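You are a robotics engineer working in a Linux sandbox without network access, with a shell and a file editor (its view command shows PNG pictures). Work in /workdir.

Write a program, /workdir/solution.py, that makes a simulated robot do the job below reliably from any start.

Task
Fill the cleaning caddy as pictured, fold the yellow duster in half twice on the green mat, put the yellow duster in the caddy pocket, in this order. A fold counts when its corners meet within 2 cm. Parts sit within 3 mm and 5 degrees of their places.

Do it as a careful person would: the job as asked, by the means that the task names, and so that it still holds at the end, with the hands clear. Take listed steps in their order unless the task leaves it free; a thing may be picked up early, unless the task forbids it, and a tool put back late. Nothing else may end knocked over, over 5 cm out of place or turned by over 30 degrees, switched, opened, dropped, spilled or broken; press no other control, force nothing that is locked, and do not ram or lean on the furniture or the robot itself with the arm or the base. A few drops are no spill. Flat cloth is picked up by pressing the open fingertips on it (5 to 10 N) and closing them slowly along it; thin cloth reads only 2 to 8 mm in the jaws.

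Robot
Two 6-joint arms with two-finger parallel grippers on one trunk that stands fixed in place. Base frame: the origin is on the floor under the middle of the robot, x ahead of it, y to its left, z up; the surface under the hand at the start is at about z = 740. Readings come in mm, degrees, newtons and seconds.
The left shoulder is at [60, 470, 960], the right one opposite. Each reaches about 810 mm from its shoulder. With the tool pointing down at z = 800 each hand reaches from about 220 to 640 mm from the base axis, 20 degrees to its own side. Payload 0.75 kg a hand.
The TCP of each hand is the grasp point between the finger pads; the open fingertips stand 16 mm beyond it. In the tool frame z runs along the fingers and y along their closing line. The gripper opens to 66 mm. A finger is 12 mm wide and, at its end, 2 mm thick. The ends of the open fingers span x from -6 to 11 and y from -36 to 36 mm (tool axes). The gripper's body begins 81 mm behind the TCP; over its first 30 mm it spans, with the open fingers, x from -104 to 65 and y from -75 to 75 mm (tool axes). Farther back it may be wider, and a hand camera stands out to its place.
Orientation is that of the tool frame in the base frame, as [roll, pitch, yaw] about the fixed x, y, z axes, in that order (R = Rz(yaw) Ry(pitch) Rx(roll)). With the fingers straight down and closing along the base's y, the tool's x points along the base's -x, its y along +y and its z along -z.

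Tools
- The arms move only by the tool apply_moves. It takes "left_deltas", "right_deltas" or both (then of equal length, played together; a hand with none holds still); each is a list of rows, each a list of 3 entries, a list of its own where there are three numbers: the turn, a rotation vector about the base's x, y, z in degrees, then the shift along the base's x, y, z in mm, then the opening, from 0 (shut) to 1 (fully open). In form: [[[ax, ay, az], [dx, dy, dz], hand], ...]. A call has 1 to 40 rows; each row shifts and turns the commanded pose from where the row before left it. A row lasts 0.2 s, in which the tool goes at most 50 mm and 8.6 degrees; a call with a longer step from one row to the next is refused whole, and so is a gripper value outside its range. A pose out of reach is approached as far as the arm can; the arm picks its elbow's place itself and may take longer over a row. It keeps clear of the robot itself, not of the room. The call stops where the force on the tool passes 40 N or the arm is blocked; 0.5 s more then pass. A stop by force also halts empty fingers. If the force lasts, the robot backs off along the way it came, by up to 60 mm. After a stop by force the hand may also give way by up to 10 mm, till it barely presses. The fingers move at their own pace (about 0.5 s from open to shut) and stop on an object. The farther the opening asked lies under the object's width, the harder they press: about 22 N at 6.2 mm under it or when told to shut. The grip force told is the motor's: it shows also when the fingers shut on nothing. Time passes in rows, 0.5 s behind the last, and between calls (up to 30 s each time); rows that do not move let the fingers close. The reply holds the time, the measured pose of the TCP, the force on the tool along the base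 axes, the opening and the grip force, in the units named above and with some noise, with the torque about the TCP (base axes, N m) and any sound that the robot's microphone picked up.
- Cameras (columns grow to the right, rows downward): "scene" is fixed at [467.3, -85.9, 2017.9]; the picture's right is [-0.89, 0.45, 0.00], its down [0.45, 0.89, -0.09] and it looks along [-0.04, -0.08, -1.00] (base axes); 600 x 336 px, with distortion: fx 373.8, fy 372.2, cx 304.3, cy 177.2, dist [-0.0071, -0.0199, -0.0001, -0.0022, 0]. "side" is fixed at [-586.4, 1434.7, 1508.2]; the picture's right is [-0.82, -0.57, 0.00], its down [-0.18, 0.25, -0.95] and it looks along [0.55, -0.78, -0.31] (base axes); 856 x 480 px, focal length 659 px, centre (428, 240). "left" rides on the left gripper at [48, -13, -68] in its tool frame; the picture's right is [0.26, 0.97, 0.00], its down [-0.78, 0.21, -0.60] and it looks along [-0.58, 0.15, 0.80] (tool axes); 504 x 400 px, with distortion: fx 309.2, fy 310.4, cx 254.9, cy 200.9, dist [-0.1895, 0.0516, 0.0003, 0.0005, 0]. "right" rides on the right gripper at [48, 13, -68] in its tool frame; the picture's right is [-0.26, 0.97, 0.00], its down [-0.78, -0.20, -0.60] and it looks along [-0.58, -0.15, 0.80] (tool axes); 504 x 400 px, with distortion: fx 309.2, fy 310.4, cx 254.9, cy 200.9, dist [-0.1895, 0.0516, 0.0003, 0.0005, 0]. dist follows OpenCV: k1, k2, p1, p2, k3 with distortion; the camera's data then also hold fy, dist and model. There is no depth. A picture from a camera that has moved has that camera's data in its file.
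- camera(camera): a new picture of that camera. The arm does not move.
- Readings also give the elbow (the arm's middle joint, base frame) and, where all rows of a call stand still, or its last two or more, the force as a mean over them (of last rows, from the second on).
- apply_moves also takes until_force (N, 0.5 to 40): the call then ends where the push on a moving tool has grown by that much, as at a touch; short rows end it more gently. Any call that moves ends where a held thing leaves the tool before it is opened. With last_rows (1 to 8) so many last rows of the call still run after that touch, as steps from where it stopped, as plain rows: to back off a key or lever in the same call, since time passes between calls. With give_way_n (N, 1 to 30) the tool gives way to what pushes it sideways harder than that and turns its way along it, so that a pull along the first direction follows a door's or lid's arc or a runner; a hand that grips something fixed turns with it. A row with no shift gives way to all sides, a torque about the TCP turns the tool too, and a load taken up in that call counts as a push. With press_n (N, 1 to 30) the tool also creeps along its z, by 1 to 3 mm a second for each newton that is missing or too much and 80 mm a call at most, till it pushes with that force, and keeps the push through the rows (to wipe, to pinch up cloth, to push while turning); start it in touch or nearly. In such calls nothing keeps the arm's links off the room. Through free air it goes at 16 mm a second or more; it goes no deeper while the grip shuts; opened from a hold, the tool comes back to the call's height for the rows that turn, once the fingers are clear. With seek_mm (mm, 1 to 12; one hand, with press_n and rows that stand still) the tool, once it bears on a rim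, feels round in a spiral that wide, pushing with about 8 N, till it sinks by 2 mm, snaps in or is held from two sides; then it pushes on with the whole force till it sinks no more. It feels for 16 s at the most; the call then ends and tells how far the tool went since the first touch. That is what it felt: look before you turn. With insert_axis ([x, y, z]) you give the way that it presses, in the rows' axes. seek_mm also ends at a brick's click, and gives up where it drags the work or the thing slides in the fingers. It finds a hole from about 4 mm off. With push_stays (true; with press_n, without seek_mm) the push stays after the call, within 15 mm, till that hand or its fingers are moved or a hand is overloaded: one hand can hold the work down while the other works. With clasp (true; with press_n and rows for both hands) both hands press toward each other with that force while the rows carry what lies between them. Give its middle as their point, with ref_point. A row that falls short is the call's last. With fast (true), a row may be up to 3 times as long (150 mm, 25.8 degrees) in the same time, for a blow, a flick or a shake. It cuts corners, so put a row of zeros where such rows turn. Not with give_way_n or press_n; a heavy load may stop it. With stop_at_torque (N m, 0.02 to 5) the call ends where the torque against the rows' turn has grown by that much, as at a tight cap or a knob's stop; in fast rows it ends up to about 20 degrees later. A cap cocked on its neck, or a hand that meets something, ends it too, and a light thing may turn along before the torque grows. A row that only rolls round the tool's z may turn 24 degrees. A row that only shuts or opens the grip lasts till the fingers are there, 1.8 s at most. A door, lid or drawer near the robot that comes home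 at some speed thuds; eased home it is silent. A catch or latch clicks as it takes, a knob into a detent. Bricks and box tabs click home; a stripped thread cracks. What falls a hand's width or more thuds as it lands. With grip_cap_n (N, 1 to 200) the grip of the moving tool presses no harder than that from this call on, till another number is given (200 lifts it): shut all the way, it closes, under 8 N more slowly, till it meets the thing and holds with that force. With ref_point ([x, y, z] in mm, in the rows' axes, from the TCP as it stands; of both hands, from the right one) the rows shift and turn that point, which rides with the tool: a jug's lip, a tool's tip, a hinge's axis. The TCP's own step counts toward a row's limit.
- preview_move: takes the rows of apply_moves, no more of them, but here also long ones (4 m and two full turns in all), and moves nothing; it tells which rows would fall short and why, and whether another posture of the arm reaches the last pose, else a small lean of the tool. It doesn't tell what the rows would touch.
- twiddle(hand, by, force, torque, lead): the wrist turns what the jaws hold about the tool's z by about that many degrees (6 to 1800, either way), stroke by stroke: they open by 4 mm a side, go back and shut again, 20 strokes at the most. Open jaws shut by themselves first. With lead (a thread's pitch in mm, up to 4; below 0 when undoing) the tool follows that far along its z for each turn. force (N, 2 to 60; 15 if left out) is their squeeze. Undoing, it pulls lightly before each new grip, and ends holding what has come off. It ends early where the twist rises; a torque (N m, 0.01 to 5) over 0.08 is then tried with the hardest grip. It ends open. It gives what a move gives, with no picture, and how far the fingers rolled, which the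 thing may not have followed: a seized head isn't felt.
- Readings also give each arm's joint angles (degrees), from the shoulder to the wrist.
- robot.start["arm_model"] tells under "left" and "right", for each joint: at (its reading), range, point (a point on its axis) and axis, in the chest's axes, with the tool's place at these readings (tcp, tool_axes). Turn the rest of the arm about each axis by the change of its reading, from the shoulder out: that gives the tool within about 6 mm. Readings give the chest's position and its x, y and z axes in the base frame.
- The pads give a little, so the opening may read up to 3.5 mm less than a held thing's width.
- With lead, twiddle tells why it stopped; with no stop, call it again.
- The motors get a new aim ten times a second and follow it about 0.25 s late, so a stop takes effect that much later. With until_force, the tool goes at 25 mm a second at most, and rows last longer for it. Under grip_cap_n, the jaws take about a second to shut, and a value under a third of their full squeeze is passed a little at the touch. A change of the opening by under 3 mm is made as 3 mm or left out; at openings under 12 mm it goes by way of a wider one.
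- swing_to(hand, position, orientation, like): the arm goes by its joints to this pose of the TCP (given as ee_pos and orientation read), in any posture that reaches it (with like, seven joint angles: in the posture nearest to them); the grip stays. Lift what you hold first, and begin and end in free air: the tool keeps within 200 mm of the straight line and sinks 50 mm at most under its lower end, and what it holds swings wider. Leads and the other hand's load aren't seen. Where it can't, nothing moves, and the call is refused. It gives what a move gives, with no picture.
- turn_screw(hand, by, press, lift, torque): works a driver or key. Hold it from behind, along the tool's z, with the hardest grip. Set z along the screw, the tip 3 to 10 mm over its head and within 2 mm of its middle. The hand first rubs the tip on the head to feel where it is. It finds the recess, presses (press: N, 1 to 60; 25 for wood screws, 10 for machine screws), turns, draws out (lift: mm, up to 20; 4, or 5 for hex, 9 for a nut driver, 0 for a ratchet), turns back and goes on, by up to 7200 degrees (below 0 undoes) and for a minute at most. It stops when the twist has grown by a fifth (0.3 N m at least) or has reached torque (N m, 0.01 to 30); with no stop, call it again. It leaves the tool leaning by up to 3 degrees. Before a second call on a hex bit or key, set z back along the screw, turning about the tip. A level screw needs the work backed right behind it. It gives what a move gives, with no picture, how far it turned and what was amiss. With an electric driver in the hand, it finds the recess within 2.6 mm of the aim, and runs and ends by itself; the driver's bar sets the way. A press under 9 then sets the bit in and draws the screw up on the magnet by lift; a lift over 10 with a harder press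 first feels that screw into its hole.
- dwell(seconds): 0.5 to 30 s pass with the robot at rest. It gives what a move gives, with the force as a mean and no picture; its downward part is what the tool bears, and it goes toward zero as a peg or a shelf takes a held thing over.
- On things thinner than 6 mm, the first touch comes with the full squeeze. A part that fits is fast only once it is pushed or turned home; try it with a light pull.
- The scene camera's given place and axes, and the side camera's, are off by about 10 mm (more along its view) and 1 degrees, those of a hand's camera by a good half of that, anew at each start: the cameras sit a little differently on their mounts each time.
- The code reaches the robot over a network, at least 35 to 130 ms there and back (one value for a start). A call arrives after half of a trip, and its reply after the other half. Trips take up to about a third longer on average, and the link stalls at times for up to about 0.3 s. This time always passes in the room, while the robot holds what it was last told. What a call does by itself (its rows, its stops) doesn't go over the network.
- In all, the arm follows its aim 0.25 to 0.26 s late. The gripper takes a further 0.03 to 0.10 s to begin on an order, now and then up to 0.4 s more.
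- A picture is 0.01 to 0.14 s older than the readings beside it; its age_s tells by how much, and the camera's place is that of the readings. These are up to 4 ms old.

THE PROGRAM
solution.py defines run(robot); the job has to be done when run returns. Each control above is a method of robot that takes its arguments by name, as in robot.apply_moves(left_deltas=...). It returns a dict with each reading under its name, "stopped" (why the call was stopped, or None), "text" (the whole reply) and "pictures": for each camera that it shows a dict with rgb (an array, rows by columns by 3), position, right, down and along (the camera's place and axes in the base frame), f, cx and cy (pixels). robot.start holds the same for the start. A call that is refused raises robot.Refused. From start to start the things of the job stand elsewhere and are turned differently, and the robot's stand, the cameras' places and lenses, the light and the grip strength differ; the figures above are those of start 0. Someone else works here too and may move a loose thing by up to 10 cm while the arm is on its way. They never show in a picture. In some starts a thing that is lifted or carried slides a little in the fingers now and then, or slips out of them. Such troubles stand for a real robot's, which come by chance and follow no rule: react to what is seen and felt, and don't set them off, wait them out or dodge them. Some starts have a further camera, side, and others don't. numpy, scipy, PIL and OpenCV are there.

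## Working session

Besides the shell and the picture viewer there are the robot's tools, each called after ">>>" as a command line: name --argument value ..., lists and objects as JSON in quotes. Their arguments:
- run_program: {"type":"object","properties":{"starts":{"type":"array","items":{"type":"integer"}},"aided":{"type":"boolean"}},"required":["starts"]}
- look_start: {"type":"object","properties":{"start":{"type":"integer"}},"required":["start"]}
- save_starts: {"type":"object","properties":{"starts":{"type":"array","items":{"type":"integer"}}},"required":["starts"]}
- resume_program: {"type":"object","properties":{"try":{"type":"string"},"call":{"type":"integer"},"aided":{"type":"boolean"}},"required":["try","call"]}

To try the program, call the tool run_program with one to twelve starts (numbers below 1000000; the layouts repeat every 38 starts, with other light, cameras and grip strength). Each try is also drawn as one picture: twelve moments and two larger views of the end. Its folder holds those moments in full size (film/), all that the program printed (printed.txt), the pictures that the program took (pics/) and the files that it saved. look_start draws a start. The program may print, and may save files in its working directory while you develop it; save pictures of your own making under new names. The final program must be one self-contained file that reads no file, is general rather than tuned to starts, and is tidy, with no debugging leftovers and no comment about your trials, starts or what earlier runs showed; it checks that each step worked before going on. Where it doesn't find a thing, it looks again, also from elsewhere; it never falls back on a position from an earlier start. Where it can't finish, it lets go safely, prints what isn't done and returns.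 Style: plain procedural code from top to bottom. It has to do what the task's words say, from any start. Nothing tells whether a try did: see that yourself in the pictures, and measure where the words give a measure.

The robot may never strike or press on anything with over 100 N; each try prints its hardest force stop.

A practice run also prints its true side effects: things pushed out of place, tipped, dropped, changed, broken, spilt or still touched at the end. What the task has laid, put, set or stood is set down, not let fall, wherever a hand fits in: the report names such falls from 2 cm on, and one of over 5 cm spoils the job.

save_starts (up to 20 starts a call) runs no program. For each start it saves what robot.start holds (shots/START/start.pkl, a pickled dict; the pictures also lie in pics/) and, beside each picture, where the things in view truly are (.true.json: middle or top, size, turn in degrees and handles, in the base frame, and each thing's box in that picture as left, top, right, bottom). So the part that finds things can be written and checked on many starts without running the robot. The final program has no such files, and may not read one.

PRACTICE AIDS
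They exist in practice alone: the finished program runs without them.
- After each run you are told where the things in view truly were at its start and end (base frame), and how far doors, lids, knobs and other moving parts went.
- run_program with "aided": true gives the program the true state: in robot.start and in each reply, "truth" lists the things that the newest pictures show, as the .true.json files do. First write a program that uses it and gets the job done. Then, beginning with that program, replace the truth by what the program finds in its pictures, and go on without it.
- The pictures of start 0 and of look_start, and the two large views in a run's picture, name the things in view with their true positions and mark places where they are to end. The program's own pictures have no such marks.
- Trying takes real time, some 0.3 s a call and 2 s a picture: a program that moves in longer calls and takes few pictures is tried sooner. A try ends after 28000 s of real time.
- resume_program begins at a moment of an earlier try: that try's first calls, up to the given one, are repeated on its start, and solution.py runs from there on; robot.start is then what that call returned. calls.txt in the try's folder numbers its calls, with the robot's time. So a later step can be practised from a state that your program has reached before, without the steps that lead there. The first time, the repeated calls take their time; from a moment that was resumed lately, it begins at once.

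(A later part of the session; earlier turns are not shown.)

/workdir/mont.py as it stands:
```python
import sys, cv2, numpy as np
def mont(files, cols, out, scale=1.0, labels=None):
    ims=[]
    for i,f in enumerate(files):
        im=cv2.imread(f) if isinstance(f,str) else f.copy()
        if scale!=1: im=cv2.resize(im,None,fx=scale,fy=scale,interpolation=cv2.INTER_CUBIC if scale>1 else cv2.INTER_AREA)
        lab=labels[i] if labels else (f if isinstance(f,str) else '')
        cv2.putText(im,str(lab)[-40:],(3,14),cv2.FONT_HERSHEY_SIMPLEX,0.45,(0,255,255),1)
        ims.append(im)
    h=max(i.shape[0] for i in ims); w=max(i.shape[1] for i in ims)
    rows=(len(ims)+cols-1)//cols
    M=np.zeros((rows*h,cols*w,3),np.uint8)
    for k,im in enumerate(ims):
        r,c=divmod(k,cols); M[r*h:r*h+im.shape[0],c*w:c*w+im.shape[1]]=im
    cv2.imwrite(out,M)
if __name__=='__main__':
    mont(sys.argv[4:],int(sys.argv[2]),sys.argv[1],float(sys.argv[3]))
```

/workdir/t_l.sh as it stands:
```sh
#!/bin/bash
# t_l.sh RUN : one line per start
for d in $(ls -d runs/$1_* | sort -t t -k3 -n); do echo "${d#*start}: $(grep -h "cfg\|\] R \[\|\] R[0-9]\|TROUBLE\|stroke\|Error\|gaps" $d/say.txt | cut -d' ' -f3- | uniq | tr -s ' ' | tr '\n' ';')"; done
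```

```bash
cd /workdir && cat src/p3_room.py src/p5_caddy.py && sed -n 1,269p src/p4_parts.py
```

```text
# ---------------------------------------------------------------- keeping clear of things

def box_points(low, high, spacing):
    axes = [np.linspace(a, b, int(np.ceil((b - a) / spacing)) + 1) for a, b in zip(low, high)]
    points = np.stack(np.meshgrid(*axes), -1).reshape(-1, 3)
    return points[np.any((points == low) | (points == high), 1)]


def finger_points(gap):
    """Points on both fingers, in the tool frame."""
    back = np.array([0., 6, 12, 20, 28, 37, 46, 56, 66, 80])
    low, high = np.maximum(-3.5 - .3 * back, -24), np.minimum(8.5 + .3 * back, 30)
    return np.concatenate([(low + (high - low) * along, side * (gap / 2 + out * (2 + .28 * back)), 16 - back)
                           for side in (-1, 1) for out in (0, 1) for along in (0, .5, 1)], 1).T


def body_points(hand):
    """Points on the gripper's rail, motor and cameras and on the wrist, in the tool frame."""
    camera = CAMERA_AT[hand] + [4, 0, -6]
    return np.concatenate([box_points([-20, -75, -108], [20, 75, -81], 15), box_points(camera - 14, camera + 14, 14),
                           box_points([-104, -24, -140], [-50, 24, -88], 18),
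                           box_points([-30, -32, -230], [30, 32, -110], 32)])


BODY = {hand: body_points(hand) for hand in HANDS}


def solid(centre, half, R=np.eye(3), is_round=False):
    return {'centre': np.array(centre, float), 'half': np.array(half, float), 'R': R, 'round': is_round}


def distance_to(solids, points):
    """How far each point is from the nearest of these boxes and cylinders."""
    flat = np.ascontiguousarray(points.reshape(-1, 3).T)
    least = np.full(flat.shape[1], np.inf)
    for s in solids:
        over = np.abs(s['R'].T @ flat - (s['centre'] @ s['R'])[:, None])
        if s['round']:
            over[0] = np.sqrt(over[0] ** 2 + over[1] ** 2)
        over -= s['half'][:, None]
        least = np.minimum(least, np.sqrt(np.sum(np.maximum(over, 0) ** 2, 0)) + np.minimum(over.max(0), 0))
    return least.reshape(points.shape[:-1])


def furniture(bot):
    """The table, the robot's own stand, the leaflet behind the mat, and the synthesizer's end of the table."""
    foot, frame = bot['leaflet']
    return [solid([500, 0, TABLE - 500], [2000, 2000, 500]), solid([0, 0, 640], [192, 800, 200]),
            solid(foot + frame @ [146, 0, 96], [84, 212, 153], frame @ rot_y(30)),
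            solid(foot + frame @ [20, 1000, 0], [260, 290, 80], frame)]


def clearance(hand, p, R, gap, solids, load=()):
    points = np.concatenate([finger_points(gap), BODY[hand], np.reshape(load, (-1, 3))])
    return distance_to(solids, p + points @ R.T).min()


def path_clearance(hand, path, gap, solids, load=()):
    points = np.concatenate([finger_points(gap), BODY[hand], np.reshape(load, (-1, 3))])
    return distance_to(solids, np.array([p + points @ R.T for p, R in (forward(hand, q) for q in path)])).min()


def raised(hand, p, R, z):
    """The pose lifted to a height, and drawn towards the shoulder as far as the arm's reach demands."""
    p = at_height(p, max(p[2], z))
    for _ in range(40):
        if inverse(hand, p, R)[2] >= JOINT_LOW[2] - 1:
            break
        p = p + 5 * unit(at_height(SHOULDER[hand], p[2]) - p)
    return p, R


def route(bot, hand, p, R, solids, margin=20., pace=28.):
    """Joint angles that take a hand to a pose: directly if the way is free, else up, over and down."""
    here, goal, gap, load = pose(bot, hand), (p, R), bot[hand]['gap'], bot[hand]['load']
    margin = min(margin, *(clearance(hand, *end, gap, solids, load) - 1.5 for end in (here, goal)))
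    best = (-np.inf, None)
    for z, back in ((0, 0), (880, 0), (920, 0), (960, 0), (1000, 0), (1000, 70), (1060, 70), (1060, 160)):
        first, last = (raised(hand, end[0] + back * unit(at_height(SHOULDER[hand] - end[0], 0)), end[1], z)
                       for end in (here, goal))
        path = arc(hand, inverse(hand, *first), inverse(hand, *last), pace)
        if z:
            path = line(hand, here, first, pace) + path + line(hand, last, goal, pace)
        free = path_clearance(hand, path, gap, solids, load)
        if free > best[0]:
            best = (free, path)
        if free >= margin:
            break
    return best[1]


def unexplored(bot):
    """What the hands keep clear of while they don't know yet what stands on the table."""
    return furniture(bot) + [solid([500, 0, TABLE], [2000, 2000, 115])]


def parking_pose(hand):
    """A pose at a hand's own side, out of the other hand's way and out of the scene camera's view."""
    return SHOULDER[hand] + [210, -SENSE[hand] * 150, 60], tool_frame(-SENSE[hand] * 35)


def park(bot, hands, solids):
    follow(bot, {hand: route(bot, hand, *parking_pose(hand), solids) for hand in hands})


def viewpoint(hand, target, distance, R):
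    """The pose with this turn of the tool at which its camera sees the target just above the open fingertips."""
    return target - R @ (CAMERA_AT[hand] + distance * turn(CAMERA_TURN[hand]) @ unit(np.array([0, -.2, 1]))), R


def viewpoints(hand, target, distances, solids, steepness=.7, count=600, margin=25):
    """Poses within reach and clear of things from which a hand's camera looks down on the target."""
    rng, found = np.random.default_rng(0), []
    for _ in range(count):
        towards = heading(target - SHOULDER[hand]) + rng.uniform(-50, 50)
        R = tool_frame(towards, rng.uniform(-30, 60), rng.uniform(-170, 170))
        p, R = viewpoint(hand, target, rng.uniform(*distances), R)
        if (-unit(target - p - R @ CAMERA_AT[hand])[2] > steepness and joint_room(hand, p, R) > 5
                and clearance(hand, p, R, FULL_OPENING, solids) > margin):
            found.append((p, R))
    return found


def most_varied(hand, poses, count):
    """So many of the poses, as different in their joint angles as can be, in an order that is short to travel."""
    q = np.array([inverse(hand, *candidate) for candidate in poses]) / [25, 25, 35, 40, 30, 80]
    chosen = [int(np.argmin(q[:, 5]))]
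    while len(chosen) < min(count, len(poses)):
        chosen.append(int(np.argmax(norm(q[:, None] - q[chosen]).min(1))))
    return [poses[i] for i in sorted(chosen, key=lambda i: q[i, 5])]


def look_from(bot, hand, p, R, solids):
    path = route(bot, hand, p, R, solids)
    follow(bot, {hand: path + path[-1:] * 2}, {hand: [bot[hand]['grip']]})
    return look(bot, hand)


# ---------------------------------------------------------------- the caddy and its leaflet

# The caddy's frame has its origin in the middle of its top, and y runs from the pocket to the holes.
CADDY_HALF, CADDY_HEIGHT, HOLE_DEPTH, HOLE_PLAY = np.array([100., 173.5]), 26., 20., .75
POCKET, POCKET_HALF = np.array([0., -73.5, -HOLE_DEPTH]), 94.


def hole_half(part):
    return HOLE_PLAY + np.array(part['foot'])


def seat(caddy, name):
    """The pose of a part that stands in its hole."""
    return caddy[0] + caddy[1] @ [*PARTS[name]['place'], -HOLE_DEPTH], caddy[1]


def caddy_solids(caddy):
    p, R = caddy
    return [solid(p + R @ [x, y, -13], [dx, dy, 13], R)
            for x, y, dx, dy in ((0, 97, 100, 76.5), (-97, 0, 3, 173.5), (97, 0, 3, 173.5), (0, -170.5, 100, 3))]


def caddy_edges(eye, filled):
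    """The rims of the empty holes, the colour tags, and those sides of the top whose flank an eye doesn't see."""
    edges = [edge for edge in rectangle(0, 0, 0, CADDY_HALF, 8) if np.cross(edge[1][0], UP) @ (eye - edge[0][0]) < 0]
    for name, part in PARTS.items():
        (x, y), half = part['place'], hole_half(part)
        edges += rectangle(x, y - half[1] - 4.5, 0, (7.1, 2.6), 3.5)
        if name not in filled and 'size' in part:
            edges += rectangle(x, y, 0, half, 5)
        elif name not in filled:
            points, along = ring(half[0], 0, 24)
            edges.append((points + [x, y, 0], along))
    return joined(edges)


def search_caddy(view, filled):
    """The score, up to 1, and the pose of what looks most like the caddy: dark wood with darker holes and a word."""
    grid = ground((100, -950), (1000, 250), 5., TABLE + CADDY_HEIGHT)
    pixels = project(view, grid)
    seen, rgb = sample(unhidden(view), pixels), sample(view['rgb'], pixels)
    light = np.log(rgb.sum(-1) + 30)
    nearby = cv2.GaussianBlur(seen * light, (0, 0), 8) / (cv2.GaussianBlur(seen, (0, 0), 8) + 1e-6)
    light = np.where(seen > .9, light, nearby)
    wooden = np.clip(cv2.blur(seen * (rgb[..., 0] > 1.35 * rgb[..., 2]) * ~is_duster(rgb), (40, 40)) * 1.5, 0, 1)
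    around = ground((-220, -220), (221, 221), 5., 0)
    best = (0, None)
    for angle in range(0, 360, 5):
        local = (around @ rot_z(angle))[..., :2]
        outside = np.max(np.abs(local) - CADDY_HALF, -1)
        word = np.max(np.abs(local - POCKET[:2]) - [56, 10], -1)
        contrasts = [((outside > 5) & (outside < 22), (outside > -16) & (outside < 0), .4),
                     (word < 0, (word > 10) & (word < 30), .3)]
        holes = [norm(local - part['place']) - hole_half(part)[0]
                 for name, part in PARTS.items() if name not in filled and 'profile' in part]
        if len(holes) > 2:
            holes = np.min(holes, 0)
            contrasts.append(((holes > 2) & (holes < 8), holes < 0, .3))
        scores = [np.tanh(cv2.filter2D(light, -1, np.float32(bright / bright.sum() - dark / dark.sum())) / full)
                  for bright, dark, full in contrasts]
        score = wooden * (np.mean(scores, 0) + np.min(scores, 0)) / 2
        if score.max() > best[0]:
            best = (score.max(), (grid[np.unravel_index(score.argmax(), score.shape)], rot_z(angle)))
    return best


def fit_caddy(views, caddy, filled, solids=(), spread=(10, 10, 1, .2, .2, 3), reaches=(10, 7, 5, 3, 2)):
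    return fit_pose(views, lambda eye: caddy_edges(eye, filled), *caddy, np.array(spread, float), reaches, solids)


def behind_mat(mat):
    """Roughly the pose of the middle of the leaflet's foot."""
    return at_height(mat, TABLE) + rot_z(mat[2]) @ [187, 0, 0], rot_z(mat[2])


def fit_leaflet(views, leaflet):
    corners = [(0, -210, 7), (0, 210, 7), (149, 210, 265), (149, -210, 265)]
    edges = joined([segment(corners[i - 1], corners[i], 8) for i in range(4)])
    return fit_pose(views, lambda eye: edges, *leaflet, np.array([6, 15, 0, 0, 0, 1.5]), (18, 12, 8, 4, 2))[:2]


# ---------------------------------------------------------------- the parts, and finding them

# A colour is the middle and the tolerance of log(red / green), log(blue / green) and log(brightness).
COLOURS = {'red': ((1.2, -.25, -.2), (.35, .25, .7)), 'blue': ((-.33, .57, -.4), (.25, .27, .7)),
           'teal': ((-.92, -.12, -.35), (.3, .14, .7)), 'green': ((-.66, -.78, -.55), (.3, .22, .6)),
           'purple': ((.6, .58, -.45), (.27, .32, .7)), 'orange': ((.68, -1.08, .05), (.22, .32, .55)),
           'brown': ((.52, -.68, -.55), (.13, .18, .4)), 'bristle': ((.25, -.28, -.95), (.14, .17, .4)),
           'black': ((.05, -.02, -1.55), (.22, .25, .5)), 'white': ((.07, -.12, .05), (.11, .15, .55))}

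# In the leaflet's order. A round part has a profile of (height, radius, colour from there up), a box a size.
# Its place is in the caddy's frame, and hold gives the heights at which to grip it.
PARTS = {
    'key polish bottle': {'place': (-19, 145.5), 'foot': (20, 20), 'hold': (42, 54), 'width': 40, 'profile': [
        (0, 19, 'white'), (3.7, 20.1, 'blue'), (65.5, 20.3, 'white'), (71.6, 20, 'white'), (74.4, 16.5, 'white'),
        (79.7, 10.9, 'blue'), (95.7, 10.9, None)]},
    'contact spray can': {'place': (-72, 145.5), 'foot': (17.5, 17.5), 'hold': (44, 70, 97), 'width': 35, 'profile': [
        (0, 17.7, 'red'), (79.3, 17.9, None), (104.8, 17.4, None)]},
    'key brush': {'place': (76, 145.5), 'foot': (12, 12), 'hold': (74, 80), 'width': 27, 'profile': [
        (0, 11.9, 'brown'), (42, 11.9, 'brown'), (45.6, 10.1, None), (59.4, 9.7, 'bristle'), (86.2, 13.6, 'bristle'),
        (91.9, 8, None)]},
    'swab tube': {'place': (31, 145.5), 'foot': (15, 15), 'hold': (42, 59, 76), 'width': 30, 'profile': [
        (0, 15.3, 'teal'), (84.7, 15, None)]},
    'fader grease pot': {'place': (-16, 87.5), 'foot': (21.5, 21.5), 'hold': (22, 38, 42), 'width': 43, 'profile': [
        (0, 21.8, 'purple'), (45.3, 21.6, None)]},
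    'head cleaner bottle': {'place': (-74, 89.5), 'foot': (13.5, 13.5), 'hold': (24, 38, 42), 'width': 27, 'profile': [
        (0, 12.1, 'white'), (5, 13.6, 'green'), (40.1, 13.7, 'white'), (45.8, 13.5, 'white'), (50.3, 11.5, 'white'),
        (54.5, 7.9, 'green'), (69.9, 7.8, None)]},
    'dust blower': {'place': (56, 89.5), 'foot': (17.5, 17.5), 'hold': (42, 48), 'width': 44, 'soft': True, 'profile': [
        (0, 17.1, 'black'), (20.3, 17.5, 'black'), (31.5, 21.2, 'black'), (45, 22, 'black'), (55.6, 21.2, 'black'),
        (63.4, 14.7, 'black'), (73.4, 6.1, 'white'), (107.9, 2.1, None)]},
    'screen wipes pack': {'place': (60, 40.5), 'foot': (25, 10), 'hold': (28, 40, 52), 'width': 20, 'size': (50, 20, 60),
                          'colour': 'orange'},
    'cleaning cassette box': {'place': (-40, 39.5), 'foot': (51, 7), 'hold': (30, 42, 58), 'width': 14, 'size': (102, 14, 66),
                              'colour': 'white'},
}


def height_of(part):
    return part['size'][2] if 'size' in part else part['profile'][-1][0]


def part_solids(name, p, R):
    """A part with the middle of its foot at p, as boxes and cylinders."""
    part = PARTS[name]
    if 'size' in part:
        return [solid(p + R[:, 2] * part['size'][2] / 2, np.array(part['size']) / 2, R)]
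    return [solid(p + R[:, 2] * (low[0] + high[0]) / 2, [max(low[1], high[1]), np.inf, (high[0] - low[0]) / 2], R, True)
            for low, high in zip(part['profile'], part['profile'][1:])]


def depth_in(part, points):
    """Roughly how deep points in a part's own frame lie inside it."""
    z = points[..., 2]
    if 'size' in part:
        sideways = np.min(np.array(part['size'][:2]) / 2 - np.abs(points[..., :2]), -1)
    else:
        heights, radii, _ = zip(*part['profile'])
        sideways = np.interp(z, heights, radii) - norm(points[..., :2])
    return np.minimum(sideways, np.minimum(z, height_of(part) - z))


def ring(radius, z, count):
    angles = np.arange(count) * 2 * np.pi / count
    out = np.c_[np.cos(angles), np.sin(angles), 0 * angles]
    return out * radius + UP * z, np.cross(UP, out)


def segment(a, b, spacing):
    a, b = np.array(a, float), np.array(b, float)
    count = max(1, int(norm(b - a) / spacing))
    return a + (b - a) * (np.arange(count)[:, None] + .5) / count, np.tile(unit(b - a), (count, 1))


def rectangle(x, y, z, half, spacing):
    corners = [(x + a * half[0], y + b * half[1], z) for a, b in ((-1, -1), (1, -1), (1, 1), (-1, 1))]
    return [segment(corners[i - 1], corners[i], spacing) for i in range(4)]


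def joined(edges):
    return np.concatenate([e[0] for e in edges]), np.concatenate([e[1] for e in edges])


def part_edges(part, eye):
    """Points on the edges that a part shows to an eye, and the edges' directions there, all in its own frame."""
    if 'size' in part:
        half, height = np.array(part['size'][:2]) / 2, part['size'][2]
        edges = rectangle(0, 0, 0, half, 4) + rectangle(0, 0, height, half, 3)
        edges += [segment([*half * (a, b), 0], [*half * (a, b), height], 3) for a in (-1, 1) for b in (-1, 1)]
    else:
        profile = part['profile']
        edges = [ring(r, z, int(2 * r) + 4) for i, (z, r, colour) in enumerate(profile)
                 if i in (0, len(profile) - 1) or colour != profile[i - 1][2]]
        for (z0, r0, _), (z1, r1, _) in zip(profile, profile[1:]):
            grazing = (r0 + (r1 - r0) / (z1 - z0) * (eye[2] - z0)) / norm(eye[:2])
            for side in (-1, 1) if abs(grazing) < 1 else ():
                out = rot_z(heading(eye) + side * np.degrees(np.arccos(grazing)))[:, 0]
                edges.append(segment(out * r0 + UP * z0, out * r1 + UP * z1, 3))
    points, along = joined(edges)
    sight = points[:, None] + unit(eye - points)[:, None] * np.arange(1.5, 80, 2.5)[:, None]
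    shown = depth_in(part, sight).max(1) < .15
    return points[shown], along[shown]


def part_patches(part, eye):
    """Points on a part that face an eye, their colours, and points just beside it, all in its own frame."""
    height = height_of(part)
    if 'size' in part:
        size = np.array(part['size'])
        points = box_points([-.85, -.7, .1], [.85, .7, .92], .55) * size * [.5, .5, 1]
        colours = [part['colour']] * len(points)
    else:
        points, colours, last = [], [], None
        for (z0, r0, colour), (z1, r1, _) in zip(part['profile'], part['profile'][1:]):
            last = colour
            for t in (np.arange(max(1, (z1 - z0) // 10)) + .5) / max(1, (z1 - z0) // 10) if colour else ():
                for angle in (-50, 0, 50):
                    points.append(rot_z(heading(eye) + angle) @ [r0 + (r1 - r0) * t, 0, z0 + (z1 - z0) * t])
                    colours.append(colour)
        top = ring(.6 * part['profile'][-1][1], height, 5)[0] if last and eye[2] > height else []
        points, colours = np.reshape(points + list(top), (-1, 3)), colours + [last] * len(top)
        sight = points[:, None] + unit(eye - points)[:, None] * np.arange(2, 80, 3)[:, None]
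        shown = depth_in(part, sight).max(1) < .3
        points, colours = points[shown], [c for c, s in zip(colours, shown) if s]
    rim, along = (a[::3] for a in part_edges(part, eye))
    towards = unit(eye - rim)
    beside = np.concatenate([rim + side * 5 * unit(np.cross(along, towards)) for side in (-1, 1)])
    sight = beside[:, None] + unit(eye - beside)[:, None] * np.arange(-110, 110, 3)[:, None]
    return points, colours, beside[depth_in(part, sight).max(1) < -2.5]


def meets_fingers(eye, reaches, gap, margin):
    """Whether lines of sight, from an eye in the tool frame and this far, pass through the fingers."""
    hit = np.zeros(len(reaches), bool)
    for side in (-1, 1):
        planes = np.array([[0, 0, 1, 16], [-1, 0, .29, 6.5], [1, 0, .33, 12.5],
                           [0, -side, 0, -1.5 - gap / 2], [0, side, .3, gap / 2 + 6]])
        rate, room = reaches @ planes[:, :3].T, planes[:, 3] + margin - planes[:, :3] @ eye
        crossing = room / np.where(np.abs(rate) < 1e-9, 1e-9, rate)
        hit |= np.where(rate < 0, crossing, 0).max(1) < np.where(rate >= 0, np.minimum(crossing, 1), 1).min(1)
    return hit


def unhidden(view):
    """1 where a picture shows the room, 0 where it shows the camera's own fingers."""
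    if 'open' not in view:
        height, width = view['rgb'].shape[:2]
        view['open'] = np.ones((height, width), np.float32)
        if view['camera'] in HANDS:
            pixels = ground((1.5, 1.5), (width, height), 4, 0).transpose(1, 0, 2)[..., :2]
            eye, axes = view['mount']
            free = ~meets_fingers(eye, 300 * rays(view, pixels) @ axes.T, view['gap'], 2.5)
            view['open'] = cv2.resize(cv2.erode(np.float32(free).reshape(pixels.shape[:2]), np.ones((3, 3))), (width, height))
    return view['open']


def likeness(view, colour):
    """How well each pixel of a picture matches a colour, from 0 to 1."""
    if colour not in view:
        rgb = view['rgb'] + 6
        features = np.log(np.dstack([rgb[..., 0] / rgb[..., 1], rgb[..., 2] / rgb[..., 1], rgb.max(-1) / 156]))
        middle, tolerance = COLOURS[colour]
        view[colour] = (unhidden(view) / (1 + norm((features - middle) / tolerance / 1.25) ** 4)).astype(np.float32)
    return view[colour]


def part_score(name, views, places, R):
    """How well pictures show a part turned by R at each of these places: about 0 for not at all, 1 for perfectly."""
    total, weight = np.zeros(len(places)), np.zeros(len(places))
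    for view in views:
        points, colours, beside = part_patches(PARTS[name], (view['p'] - places.mean(0)) @ R)
        if not len(points) or not len(beside):
            continue
        pixels = project(view, places[:, None] + points @ R.T)
        around = project(view, places[:, None] + beside @ R.T)
        seen = sample(unhidden(view), pixels).mean(1)
        for colour in set(colours):
            mine = np.array(colours) == colour
            total += sample(likeness(view, colour), pixels[:, mine]).sum(1) / len(points)
            total -= seen * mine.mean() * sample(likeness(view, colour), around).mean(1)
        weight += seen
    return total / (weight + .3)


def part_points(name):
    """Points all over a part, in its own frame."""
    part = PARTS[name]
    if 'size' in part:
        return box_points([-.5, -.5, 0], [.5, .5, 1], .25) * part['size']
    heights, radii, _ = zip(*part['profile'])
    return np.concatenate([ring(np.interp(z, heights, radii), z, 12)[0] for z in np.linspace(0, heights[-1], 8)])


def lift_of(name, R):
    """How high the middle of a part's foot is when the part, turned by R, rests on the ground."""
    return -np.min(part_points(name) @ R[2])


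def standing_turns(name):
    return [rot_z(angle) for angle in (range(0, 180, 10) if 'size' in PARTS[name] else [0])]


def lying_turns(name):
    sides = (0, 90) if 'size' in PARTS[name] else [0]
    return [rot_z(angle) @ rot_y(90) @ rot_z(side) for side in sides for angle in range(0, 360, 15)]


def search_part(name, views, grid, turns):
    """The score and pose of the best match for a part whose middle is over one of these points on the ground."""
    part, best = PARTS[name], (0, None, None)
    colour = part.get('colour') or next(c for _, _, c in part['profile'] if c != 'white')
    for R in turns:
        places = grid + UP * lift_of(name, R) - R[:, 2] * [1, 1, 0] * height_of(part) / 2
        core = places + R[:, 2] * min(30, .6 * height_of(part))
        hint = sum(sample(cv2.blur(likeness(view, colour), (5, 5)), project(view, core)) for view in views)
        likely = np.flatnonzero(hint > max(.1, .35 * hint.max()))
        cells = np.floor(places[likely, :2] / 80) @ [1, 1000]
        for cell in np.unique(cells):
            group = places[likely[cells == cell]]
            scores = part_score(name, views, group, R)
            if scores.max() > best[0]:
                best = (scores.max(), group[scores.argmax()], R)
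    return best


def measure_edges(view, points, along, reach, solids):
    """For points on a thing's edges: the pixel of the nearest clear edge, the normal there, and if there is one."""
    pixels = project(view, points)
    normals = unit(project(view, points + .3 * along) - pixels)[:, ::-1] * [1, -1]
    across = np.arange(-reach - 1.5, reach + 1.51, .5)
    lines = pixels[:, None] + normals[:, None] * across[:, None]
    colours = np.sqrt(sample(view['rgb'], lines))
    contrast, across = norm(colours[:, 4:] - colours[:, :-4]), across[2:-2]
    peak = np.argmax(contrast * (1 - .4 * (across / (reach + .5)) ** 2), 1)
    inner = np.clip(peak, 1, len(across) - 2)
    before, top, after = (contrast[np.arange(len(points)), inner + i] for i in (-1, 0, 1))
    offset = across[inner] + np.clip(.25 * (before - after) / np.minimum(before - 2 * top + after, -1e-6), -.6, .6)
    sight = points[:, None] + unit(view['p'] - points)[:, None] * np.arange(6, 170, 7)[:, None]
    visible = (sample(unhidden(view), lines).min(1) > .9) & (distance_to(solids, sight).min(1) > 3)
    return pixels + normals * offset[:, None], normals, visible & (peak == inner) & (top > .35), visible


def fit_pose(views, edges_for, p, R, spread, reaches, solids=()):
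    """Move a pose until a thing's edges lie on the pictures' edges.

    The spread says how far it may shift along, and turn about, the base's axes. Also gives the number of
    points that are in sight and the share of them that found their edge.
    """
    x, spread = np.zeros(6), np.maximum(spread, 1e-3)
    for reach in reaches:
        now, turned, found, in_sight = p + x[:3], turn(x[3:]) @ R, [], 0
        for view in views:
            points, along = edges_for((view['p'] - now) @ turned)
            pixels, normals, good, visible = measure_edges(view, now + points @ turned.T, along @ turned.T, reach, solids)
            found.append((view, points[good], pixels[good], normals[good]))
            in_sight += visible.sum()

        def misfit(x):
            return np.concatenate([np.sum((project(view, p + x[:3] + points @ (turn(x[3:]) @ R).T) - pixels) * normals, 1)
                                   for view, points, pixels, normals in found])

        for tolerance in (reach / 2, reach / 3, reach / 4):
            x = refine(misfit, x, np.zeros(6), spread, tolerance, 1.5)
    return p + x[:3], turn(x[3:]) @ R, in_sight, np.sum(np.abs(misfit(x)) < 1.2) / max(in_sight, 1)


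def fit_part(name, views, p, R, solids, spread, reaches=(12, 8, 5, 3, 2)):
    return fit_pose(views, lambda eye: part_edges(PARTS[name], eye), p, R, np.array(spread, float), reaches, solids)
```

```bash
cd /workdir && grep -n "" runs/036_start13/say.txt | sed -n '/== cleaning cassette/,$p' | head -60 | cut -c1-260; grep -h -B6 -A6 "not where it was" runs/036_start16/say.txt | head -40 | cut -c1-220
```

```text
53:[92 164s] == cleaning cassette box
54:[95 175s]    pin cleaning cassette box [416.5 319.6 739.8] n 171 share 0.70 score 0.70 TRUTH [0.4 0. ] tilt 0
55:[95 175s]    pin cleaning cassette box [416.6 319.6 739.8] n 171 share 0.70 score 0.70 TRUTH [0.4 0.1] tilt 0
56:[97 180s]    first [ 0.6  0.5 -0.1]
57:[97 180s]    grip left cleaning cassette box tilt 2 [-23.5   0.   42. ] off [ 0.6  0.5 -0.1]
58:[100 182s]    marks 79 [ 0.  -0.1  0.1] [-0.1  0.1  0.4]
59:[103 188s]    held cleaning cassette box gap 12.8 [ 0.3 -0.1  0.2] [ 0.1  0.2 -0. ] share 0.88
60:[105 189s]    held cleaning cassette box gap 12.8 [ 0. -0.  0.] [ 0.1  0.  -0. ] share 0.89
61:[106 191s]    set [378.9   1.8 744. ] off [-0.7  0.1 -2.6] [-3.1  4.2  2.9]
62:[111 208s]    pin cleaning cassette box [378.3   2.2 743.6] n 170 share 0.85 score 0.65 TRUTH [-0.6 -0.1] tilt 0
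63:[113 211s]    first [-0.6  0.6  1.5]
64:[113 211s]    grip right cleaning cassette box tilt 0 [-23.5   0.   58. ] off [-0.6  0.6  1.5]
65:[116 214s]    marks 66 [-0.5 -0.2 -0. ] [ 0.  -0.2  0.5]
66:[119 222s]    held cleaning cassette box gap 12.6 [-0.5 -0.  -0.1] [-0.  -0.5 -0. ] share 0.68
67:[119 222s]    caddy [ 0.3 -0.3 -0.2] n 123 share 0.98
68:[121 225s]    held cleaning cassette box gap 12.6 [0.1 0.  0. ] [-0.   0.1 -0. ] share 0.70
69:[121 225s]    caddy [ 0.1  0.3 -0.1] n 82 share 1.00
70:[128 239s]    IN [0. 0.] [-0.2 -0.8  0.9] [2.8 7.4] [0.6 2.2] [-0.9 -3.5] [ 0.6 -2.8] [ 0.9 -2.8] [2.2 5.8]
71:[129 240s]    down [ 2.4 -5.3  1.4] [-1.3 -1.8  9.9]
72:[130 240s]    held cleaning cassette box gap 12.6 [-4.5  0.  -4.1] [-0.  -6.4  0. ] share 0.59
73:[130 240s]    seated? [ 2.1 -0.7  5.4] tilt 6.4
74:[132 250s]    END cleaning cassette box ([461.0, -430.0, 788.0], 11, 'caddy', [493.0, -381.0, 753.0])
75:[133 250s]    check cleaning cassette box n 60 share 0.43
76:[135 252s]    check cleaning cassette box n 108 share 0.31
77:[137 257s]    check cleaning cassette box n 128 share 0.38
78:[137 257s] TROUBLE the cleaning cassette box is not in its hole
79:[143 266s]    pin cleaning cassette box [ 466.4 -427.3  765.7] n 340 share 0.34 score 0.62 TRUTH [-0.2 -1. ] tilt 11
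80:[143 266s]    pin cleaning cassette box [ 466.4 -427.3  765.7] n 340 share 0.34 score 0.62 TRUTH [-0.2 -1. ] tilt 11
81:[147 278s]    pin cleaning cassette box [ 467.4 -428.9  765.7] n 319 share 0.39 score 0.64 TRUTH [ 0.4 -2.5] tilt 11
82:[147 278s]    pin cleaning cassette box [ 467.4 -428.9  765.7] n 319 share 0.39 score 0.64 TRUTH [ 0.4 -2.5] tilt 11
83:[151 289s]    pin cleaning cassette box [ 469.1 -478.2  817.1] n 58 share 0.57 score 0.40 TRUTH [ 14.1 -19.6] tilt 11
84:[153 297s]    pin cleaning cassette box [ 469.4 -477.9  817.1] n 170 share 0.25 score 0.02 TRUTH [ 14.  -19.2] tilt 11
85:[153 297s]    pin cleaning cassette box [ 455.  -366.7  819.7] n 118 share 0.52 score 0.43 TRUTH [-1.6 28.7] tilt 11
86:[153 297s] TROUBLE the cleaning cassette box is not where it was
87:[160 309s]    pin cleaning cassette box [ 466.5 -427.9  765.9] n 337 share 0.44 score 0.65 TRUTH [-0.1 -1.3] tilt 11
88:[160 309s]    pin cleaning cassette box [ 466.5 -427.9  765.9] n 337 share 0.44 score 0.65 TRUTH [-0.1 -1.3] tilt 11
89:[164 320s]    pin cleaning cassette box [ 467.  -428.4  765.8] n 319 share 0.37 score 0.66 TRUTH [ 0.2 -1.8] tilt 11
90:[164 320s]    pin cleaning cassette box [ 467.  -428.4  765.8] n 319 share 0.37 score 0.66 TRUTH [ 0.2 -1.8] tilt 11
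91:[168 332s]    pin cleaning cassette box [ 466.3 -416.4  766. ] n 157 share 0.48 score 0.65 TRUTH [ 1.8 10.7] tilt 11
92:[168 332s]    pin cleaning cassette box [ 466.3 -416.4  766. ] n 157 share 0.48 score 0.65 TRUTH [ 1.8 10.7] tilt 11
93:[172 342s]    pin cleaning cassette box [ 470.7 -480.4  817. ] n 59 share 0.54 score 0.38 TRUTH [ 13.9 -21.4] tilt 11
94:[172 342s]    pin cleaning cassette box [ 472.3 -451.6  766. ] n 95 share 0.28 score 0.27 TRUTH [  7.3 -24.4] tilt 11
95:[176 353s]    pin cleaning cassette box [ 462.7 -424.6  766.1] n 199 share 0.54 score 0.62 TRUTH [-2.9  2. ] tilt 11
96:[176 353s]    pin cleaning cassette box [ 462.7 -424.6  766.1] n 199 share 0.54 score 0.62 TRUTH [-2.9  2. ] tilt 11
97:[180 364s]    pin cleaning cassette box [ 466.8 -427.2  765.9] n 224 share 0.36 score 0.42 TRUTH [ 1.5 -0.2] tilt 11
98:[180 364s]    pin cleaning cassette box [ 466.8 -427.2  765.9] n 224 share 0.36 score 0.42 TRUTH [ 1.5 -0.2] tilt 11
99:[184 373s]    pin cleaning cassette box [ 469.9 -457.6  817.1] n 62 share 0.77 score 0.53 TRUTH [-0.3  2.2] tilt 11
100:[186 382s]    pin cleaning cassette box [ 471.7 -457.3  817.3] n 170 share 0.37 score 0.36 TRUTH [0.7 2.3] tilt 11
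101:[186 382s]    pin cleaning cassette box [ 461.  -382.4  818. ] n 160 share 0.38 score 0.44 TRUTH [-0.9 11.9] tilt 11
102:[186 382s] TROUBLE the cleaning cassette box is not where it was
103:[193 394s]    pin cleaning cassette box [ 466.4 -429.1  765.8] n 316 share 0.41 score 0.62 TRUTH [-0.4 -2.8] tilt 11
104:[193 394s]    pin cleaning cassette box [ 466.4 -429.1  765.8] n 316 share 0.41 score 0.62 TRUTH [-0.4 -2.8] tilt 11
105:[197 404s]    pin cleaning cassette box [ 466.7 -428.9  765.8] n 317 share 0.37 score 0.62 TRUTH [ 0.  -2.4] tilt 11
106:[197 404s]    pin cleaning cassette box [ 466.7 -428.9  765.8] n 317 share 0.37 score 0.62 TRUTH [ 0.  -2.4] tilt 11
107:[201 416s]    pin cleaning cassette box [ 461.9 -423.9  766.2] n 200 share 0.51 score 0.60 TRUTH [-3.4  2.6] tilt 11
108:[201 416s]    pin cleaning cassette box [ 461.9 -423.9  766.2] n 200 share 0.51 score 0.60 TRUTH [-3.4  2.6] tilt 11
109:[205 426s]    pin cleaning cassette box [ 466.3 -427.   766. ] n 223 share 0.42 score 0.40 TRUTH [1.1 0. ] tilt 11
110:[205 426s]    pin cleaning cassette box [ 466.3 -427.   766. ] n 223 share 0.42 score 0.40 TRUTH [1.1 0. ] tilt 11
111:[209 438s]    pin cleaning cassette box [ 466.1 -416.7  765.9] n 164 share 0.51 score 0.66 TRUTH [ 1.7 10.4] tilt 11
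112:[209 438s]    pin cleaning cassette box [ 466.1 -416.7  765.9] n 164 share 0.51 score 0.66 TRUTH [ 1.7 10.4] tilt 11
[11 22s]    marks 95 [ 0.5 -0.3  0.6] [-0.2 -0.1  0. ]
[14 28s]    held fader grease pot gap 41.4 [-0.1  0.   0.1] [ 0.  -0.1  0. ] share 0.88
[16 30s]    held fader grease pot gap 41.4 [-0.  0. -0.] [-0. -0.  0.] share 0.90
[17 32s]    set [333.   90.3 740. ] off [ 0.1  0.2 -0.6] [ 0.  -0.3  4.7]
[22 50s]    pin fader grease pot [331.9  89.2 740. ] n 100 share 0.13 score -0.02 TRUTH [-18.4 -64.1] tilt 0
[22 50s]    pin fader grease pot [352.7 155.7 739.6] n 100 share 1.00 score 0.52 TRUTH [2.4 2.2] tilt 0
[22 50s] TROUBLE the fader grease pot is not where it was
[27 56s]    pin fader grease pot [352.7 154.8 739.6] n 100 share 0.99 score 0.56 TRUTH [2.3 1.4] tilt 0
[29 60s]    first [-1.1 -1.4 -0.9]
[29 60s]    grip right fader grease pot tilt 41 [ 1.9  0.  43.6] off [-1.1 -1.4 -0.9]
[32 63s]    marks 98 [ 0.9 -0.5 -1.2] [-0.1  0.3  0.1]
[36 75s]    held fader grease pot gap 41.2 [ 0.   0.  -0.1] [-0.   0.2  0. ] share 0.84
[36 75s]    caddy [-1.6  1.2 -0.2] n 94 share 1.00
```

```bash
cd /workdir && for r in 039 040 041 042; do echo == $r; ./t_l.sh $r | sed 's/stroke[^;]*;//g; s/gaps //g' | cut -c1-330; done
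```

```text
== 039
0: cfg 41 25;4.9 2.3;4.6 2.3;R [ 2 -8 2] [-15 8 5] z749 max 25;5.3;R [22 9 19] [-15 5 3] z756 max 28;
1: cfg 36 42;2.5 2.5;5.9 3.4;R [-2 -7 4] [-8 9 6] z749 max 17;3.6;TROUBLE the duster's lowest layer was not caught;R [-4 -7 7] [-5 16 10] z755 max 22;
2: cfg 46 25;2.2 2.2;3.3 2.0;R [-1 -7 4] [-11 2 2] z749 max 14;4.2;R [ 2 -8 9] [-7 3 2] z759 max 19;
4: cfg 41 42;3.6 2.2;3.1 1.9;R [-1 -3 6] [-4 4 4] z749 max 11;4.6;R [ 2 -2 6] [0 9 5] z753 max 10;
7: cfg 46 25;2.2 2.2;3.3 4.2;R [-4 -4 6] [-4 5 5] z749 max 13;4.6;R [ -2 -12 4] [-6 7 7] z759 max 20;
9: cfg 36 42;3.8 2.2;3.5 3.8;R [-1 -5 4] [-12 5 4] z749 max 17;4.5;R [-1 -8 4] [-11 12 5] z754 max 24;
13: cfg 41 42;2.0 2.2;5.4 1.9;R [-1 -6 4] [-6 8 4] z749 max 15;4.2;R [ 0 -8 6] [ 3 15 8] z753 max 18;
15: cfg 46 42;2.1 2.9;2.9 1.8;R [-1 -5 5] [-14 4 2] z749 max 18;4.4;R [ -4 -18 2] [-9 10 5] z757 max 24;
16: cfg 36 25;2.2 2.2;3.1 2.0;R [ -5 -10 3] [-7 7 3] z749 max 15;2.8;TROUBLE the duster's lowest layer was not caught;R [ -8 -10 6] [-4 11 2] z756 max 18;
19: cfg 46 42;2.2 2.2;3.4 1.8;R [ 0 -2 2] [-11 4 5] z749 max 17;4.8;R [ -5 -23 4] [-6 11 9] z758 max 28;
20: cfg 36 25;4.5 3.1;3.8 2.0;R [-2 -8 2] [-9 4 2] z749 max 14;4.1;TROUBLE the duster's lowest layer was not caught;R [-4 -8 7] [-5 10 5] z755 max 19;
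22: cfg 41 25;4.2 5.1;3.4 1.8;R [-3 -5 4] [-6 6 4] z749 max 12;3.5;R [ 0 -12 3] [-4 8 6] z756 max 17;
== 040
0: 5.3 2.3;1.9;7.6;
1: 2.5 3.1;2.0;5.0;4.8;7.6;6.7;3.4;3.1 7.6;R [-8 6 10] [-9 5 8] z749 max 24;
2: 3.3 2.2;1.8;2.0;2.0 8.6;
7: 3.7 4.4;2.0;2.9;1.8;8.8;2.0;4.6 7.9;R [1 0 5] [-12 19 3] z749 max 31;
8: 5.2 2.3;2.1;1.8;5.7;2.3;2.9;2.1;4.4 5.2;R [7 7 6] [-18 18 2] z750 max 35;
9: 5.1 2.6;1.9;4.2;1.9;2.6;
16: 2.2 2.2;2.0;1.7;5.3 2.5;R [ 1 -4 2] [-8 19 22] z748 max 30;
19: 2.2 2.2;8.2;4.9;1.8;4.4;
22: 3.8 2.2;1.9;5.4;2.9;1.8;2.9;3.0 4.0;R [9 7 3] [-18 7 19] z749 max 37;
38: 2.4 2.4;4.8;2.0;3.1;5.1;3.1 2.0;R [ 3 -2 4] [-14 18 20] z748 max 34;
39: 2.2 2.2;1.5;1.9;
45: 4.2 2.2;8.5;2.0;3.0;4.0;2.0;
== 041
0: 4.9 4.9;4.2 7.6;R [-18 -16 1] [ 5 13 1] z746 max 21;4.2;TROUBLE the duster's lowest layer was not caught;R [-9 -9 0] [ 0 16 6] z748 max 18;
1: 3.1 2.5;3.9 5.0;R [ 1 -4 4] [-9 1 4] z749 max 14;3.9;R [11 -2 11] [-7 8 7] z765 max 23;
2: 2.0 2.2;2.9 3.3;R [ 2 -3 0] [-13 -4 6] z749 max 20;4.6;R [ 4 -11 0] [-7 2 4] z759 max 18;
7: 4.4 2.2;3.3 1.8;R [7 2 4] [-16 -6 2] z749 max 18;5.1;R [14 -2 4] [-9 1 3] z763 max 23;
8: 4.7 4.7;3.4 3.4;R [ 4 -2 1] [-12 -1 9] z749 max 22;3.9;R [8 0 3] [-5 4 9] z754 max 16;
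9: 4.2 2.2;3.5 1.9;R [4 1 3] [-10 -4 5] z750 max 16;5.1;R [ 6 -4 5] [-15 -3 5] z761 max 24;
16: 2.0 2.2;3.4 3.9;R [ 4 0 -1] [-15 1 8] z749 max 23;4.8;TROUBLE the duster's lowest layer was not caught;R [10 -6 1] [-12 1 4] z756 max 22;
19: 3.8 2.2;3.1 3.4;R [ 1 -5 4] [-11 -3 1] z749 max 13;4.6;R [ 4 -1 4] [-8 3 2] z754 max 12;
22: 2.1 3.0;3.4 3.8;R [6 2 1] [-15 -4 4] z749 max 20;5.4;R [10 -4 1] [-12 -3 3] z759 max 21;
38: 2.4 2.4;6.1 6.5;R [ 3 -3 4] [-14 -6 -1] z749 max 16;6.1;R [ 7 -6 7] [-18 0 3] z754 max 22;
39: 2.2 2.2;3.7 3.7;R [ 3 -3 2] [-14 -3 4] z749 max 19;5.2;R [ 2 -5 3] [-5 10 9] z752 max 16;
45: 4.8 4.5;3.2 2.0;R [ 3 -1 4] [-13 -2 2] z750 max 15;4.8;R [ 0 -14 3] [-6 8 6] z761 max 22;
== 042
0: cfg 10 3 5;2.3 2.3;R1 [10 -2] [ 0 -1];R1 [11 -3] [ 1 -1];3.8 1.9;R [ 0 -5 4] [-6 8 7] z749 max 15;5.3;R3 [ 3 -6 6] [-1 16 8] z757 max 19;R [ 3 -6 6] [-1 16 8] z757 max 19;
1: cfg 10 5 8;3.4 2.8;R1 [17 -2] [ 0 -1];R1 [16 -2] [0 0];3.9 2.5;R [-1 -6 6] [-8 8 4] z749 max 17;3.6;R3 [ 8 -1 13] [-8 12 7] z752 max 22;R [ 6 -3 11] [-8 12 7] z752 max 22;
2: cfg 0 3 11;2.0 2.2;R1 [ 8 -2] [-1 -2];4.6 1.8;R [-4 -6 6] [-10 7 3] z749 max 17;4.4;R3 [ 2 -11 9] [-7 12 6] z762 max 25;R [ -2 -18 9] [-5 14 9] z752 max 28;
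4: cfg 14 3 8;2.2 2.2;R1 [ 9 -4] [ 2 -3];R1 [ 8 -3] [ 3 -3];3.4 3.1;R [-3 -4 3] [-8 2 3] z749 max 13;4.6;R3 [ 5 -10 11] [-4 11 8] z757 max 23;R [ 2 -14 9] [-2 13 10] z753 max 24;
7: cfg 14 3 11;2.2 2.2;R1 [ 7 -4] [ 3 -3];R1 [ 9 -4] [ 3 -3];6.8 2.0;R [ -5 -10 6] [ 1 16 3] z748 max 21;4.8;R3 [ 6 -1 13] [ 9 24 8] z751 max 24;R [ 6 -1 13] [ 9 24 8] z751 max 24;
8: cfg 0 3 8;3.6 3.6;R1 [ 8 -4] [ 1 -4];3.1 1.8;R [ 2 -1 5] [-11 0 4] z749 max 15;4.7;R3 [ -1 -11 3] [-18 2 4] z763 max 27;R [-4 -9 1] [-17 5 4] z753 max 22;
9: cfg 14 3 5;2.6 3.2;R1 [ 7 -5] [-1 -3];R1 [ 7 -4] [-1 -4];3.8 4.5;R [ 1 -1 6] [-8 3 3] z749 max 13;5.1;R3 [-1 -7 4] [-8 11 5] z755 max 19;R [ -6 -11 0] [-7 11 5] z750 max 19;
16: cfg 10 5 11;2.2 2.2;R1 [ 8 -1] [-1 -2];R1 [ 8 -2] [-2 -2];2.8 2.0;R [-4 -7 4] [-9 4 2] z749 max 14;3.4;TROUBLE the duster's lowest layer was not caught;R [ 3 -12 4] [-9 5 2] z756 max 20;
19: cfg 0 3 5;2.2 2.2;R1 [16 0] [3 0];3.2 8.6;R [ 0 -7 5] [-13 8 2] z749 max 22;3.5;R3 [ 5 -6 11] [-3 19 5] z751 max 24;R [ 3 -8 9] [-2 20 6] z750 max 24;
20: cfg 10 3 11;4.7 2.3;R1 [ 8 -3] [ 2 -3];R1 [ 9 -4] [ 3 -3];6.1 2.0;R [-1 -1 5] [-5 7 8] z749 max 14;3.8;R3 [ 7 -7 12] [-3 10 8] z759 max 22;R [ 5 -9 12] [-1 11 9] z757 max 23;
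22: cfg 10 3 8;3.5 2.2;R1 [ 8 -5] [ 4 -5];R1 [ 9 -6] [ 6 -4];4.5 1.9;R [-1 -2 5] [-4 8 6] z749 max 11;4.6;R3 [ -2 -13 4] [-3 10 7] z758 max 20;R [ -5 -20 3] [-3 11 7] z752 max 24;
39: cfg 10 5 5;2.2 2.2;R1 [ 9 -3] [ 1 -2];R1 [ 9 -3] [ 1 -2];3.3 1.9;R [-1 -4 5] [-17 5 2] z748 max 22;4.4;R3 [ 4 -11 8] [-22 0 5] z765 max 31;R [ 1 -20 8] [-21 2 5] z757 max 31;
```

```bash
cd /workdir && cat runs/035_*/say.txt runs/036_*/say.txt | grep -A1 "down" | grep -v "^--" | grep held | awk '{print}' | sed 's/.*held //' | sort | awk '{print}' | cut -c1-110 | grep -v "share 0.[89]" | head -40; cat runs/035_*/say.txt runs/036_*/say.txt | grep -B1 "END" | grep seated | sed 's/.*seated? //' | awk '{print $NF}' | sort -n | tail -12 | tr '\n' ' '
```

```text
cleaning cassette box gap 12.5 [-0.2 -0.1  0.1] [ 0.1 -0.2 -0. ] share 0.77
cleaning cassette box gap 12.6 [-4.5  0.  -4.1] [-0.  -6.4  0. ] share 0.59
cleaning cassette box gap 12.6 [0.1 0.1 0. ] [-0.   0.1 -0. ] share 0.77
contact spray can gap 33.6 [-1.4 -0.   1.3] [ 0.1 -2.2 -0.1] share 0.77
contact spray can gap 33.9 [-0.2  0.  -0. ] [-0.  -0.1  0. ] share 0.79
dust blower gap 29.7 [ 0.9  0.1 -0.9] [-0.   2.2  0. ] share 0.79
fader grease pot gap 41.3 [-0.2  0.   0. ] [ 0.1 -0.4 -0. ] share 0.76
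fader grease pot gap 41.4 [-0.4  0.   0.1] [-0.  -0.4  0. ] share 0.79
key brush gap 20.5 [ 5.2 -0.2 -0.5] [ 0.1  3.7 -0. ] share 0.73
key polish bottle gap 38.7 [ 0.8  0.2 -0. ] [-0.1  0.7  0.1] share 0.69
screen wipes pack gap 18.8 [ 0.2 -0.  -0.1] [ 0.  0. -0.] share 0.78
swab tube gap 28.4 [-1.3 -0.2  0.1] [ 0.1 -1.1 -0. ] share 0.76
1.1 1.1 1.1 1.1 1.3 1.3 1.4 1.4 2.1 2.4 3.0 6.4 
```

```bash
cd /workdir && cat t_pl3.py dev.py ed.py | head -90
```

```text
from dev import *
import dev
dev.say=lambda *a:None
dev.obstacles=lambda bot:[]
dev.clearance=lambda *a:100
def cost(points,across,crease,tw):
    middle=(points['left']+points['right'])/2
    ways={hand:[(p,across,0,0),(p+125*UP,across,0,30)]+draping(crease+rot_z(tw-across)@at_height(p-middle,0),tw,25) for hand,p in points.items()}
    c,plan=plan_stations({},ways,41)
    return '%4.1f'%c+(' t%2.0f,%3.0f l%3.0f r%2.0f'%(plan['left'][0,5],plan['right'][0,5],plan['left'][-1,4],room_between(plan['left'],plan['right'])) if plan else ' '*17)
for x,y in ((460,-135),(510,-135),(410,-185),(460,-85),(460,15)):
  for tw in (-15,-8,0):
    s,c=np.sin(np.radians(-tw)),np.cos(np.radians(tw))
    cy=np.clip(-80,y-45,y+190-141*c-196*s-4)
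    for cx in (max(420,x-180+125*c+141*s),max(435,x-25)):
        crease=np.array([cx,cy,742.]); d=rot_z(tw)[:,0]
        mid=np.array([x,y,743.]); left=rot_z(4)[:,1]
        f1=cost({'left':mid+132*left,'right':mid-132*left},4,crease,tw)
        f2=cost({'left':crease-125*d+2*UP,'right':crease-20*d+4*UP},tw+90,np.array([max(410,x-25),np.clip(-100,y-65,y+110),742.]),20)
        print(x,y,'tw',tw,'crease %.0f %.0f'%(cx,cy),'| fold1',f1,'| fold2',f2)
"""offline helpers: exec the src parts into one namespace"""
import glob,pickle,json,sys,numpy as np,cv2
np.set_printoptions(precision=2,suppress=True,linewidth=200)
for f in sorted(glob.glob('/workdir/src/p*.py')): exec(compile(open(f).read(),f,'exec'),globals())
from mont import mont
def fakebot():
    return {'gains':{},**{h:dict(errors=0*ERROR_SPREAD,gap=66.) for h in HANDS}}
def bgr(v): return np.clip(v['rgb'][...,::-1],0,255).astype(np.uint8).copy()
def dots(im,uv,col=(0,0,255),s=1,r=1):
    for u in np.asarray(uv).reshape(-1,2):
        if np.all(np.abs(u)<3000): cv2.circle(im,(int(round((u[0]+.5)*s*16-8)),int(round((u[1]+.5)*s*16-8))),int(r*16),col,-1,cv2.LINE_AA,4)
    return im
def shot(s,cam='scene'):
    st=pickle.load(open(f'/workdir/shots/{s}/start.pkl','rb'))
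    T={}
    for c in ('scene','left','right','side'):
        try:
            for t in json.load(open(f'/workdir/shots/{s}/pics/000_{c}.true.json'))['things']: T[t['name']]=t
        except FileNotFoundError: pass
    return (view_of(fakebot(),cam,st['pictures'][cam]) if cam in st['pictures'] else None),T
def load(run):
    """views (with calibration as it was at the end) and truth of a logged run"""
    L=pickle.load(open(f'/workdir/runs/{run}/log.pkl','rb')); bot=fakebot(); V=[]; T={}
    for e in L:
        if 'bot' in e:
            for h in HANDS: bot[h]['errors']=np.r_[e['bot'][h]['errors'],np.zeros(5)][:17]
            bot['mat']=e['mat']
    for e in L:
        for t in e['reply'].get('truth',[]): T.setdefault(t['name'],t)
        if e['call']=='camera':
            c=e['kw']['camera']
            for h in HANDS: bot[h]['gap']=float(e['bot'][h]['gap'])
            v=view_of(bot,c,e['reply']['pictures'][c]); v['tag']=e['tag']; v['n']=e['n']; v['truth']={t['name']:t for t in e['reply'].get('truth',[])}; V.append(v)
    return bot,V,T,L
def load8(s):
    """run 008 recalibrated with the present code (cached)"""
    import os
    bot,V,T,L=load(f'008_start{s}'); f=f'/workdir/v/cal8_{s}.pkl'
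    if not os.path.exists(f):
        calibrate(bot,[v for v in V if v['tag']=='mat'],bot['mat']); pickle.dump(bot,open(f,'wb'))
    bot=pickle.load(open(f,'rb')); bot['gains']={}
    for v in V:
        if v['camera'] in HANDS: place_camera(v,bot[v['camera']]['errors'])
    return bot,V,T
NAMES=['contact spray can','key polish bottle','swab tube','key brush','head cleaner bottle','fader grease pot','dust blower','cleaning cassette box','screen wipes pack']
def to_cal(bot,T,c):
    """truth point -> calibrated frame"""
    return at_height(bot['mat'],0)+rot_z(bot['mat'][2])@(np.array(c,float)-at_height(T['green mat']['top'],0))
def views9(run,tags=None):
    """views of a logged run with the state at the time"""
    L=pickle.load(open(f'/workdir/runs/{run}/log.pkl','rb')); V=[]; last=None
    for e in L:
        if e['call']=='camera' and (tags is None or e['tag'].startswith(tags)):
            bot=pickle.loads(e['state']); c=e['kw']['camera']
            v=view_of(bot,c,e['reply']['pictures'][c]); v.update(tag=e['tag'],n=e['n'],bot=bot,truth={t['name']:t for t in e['reply'].get('truth',[])}); V.append(v)
    return V
def say(*a): pass
def truth_off(*a): return ''
TAG=['']
def truth_of(*a): return ''
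import os
def _p(f): return f if os.path.exists(f) else '/workdir/src/'+f
def sub(f,a,b):
    f=_p(f); s=open(f).read(); assert s.count(a)==1,(s.count(a),a); open(f,'w').write(s.replace(a,b))
def between(f,a,b,new):
    f=_p(f); s=open(f).read(); i=s.index(a); j=s.index(b,i) if b else len(s); open(f,'w').write(s[:i]+new+s[j:])
```

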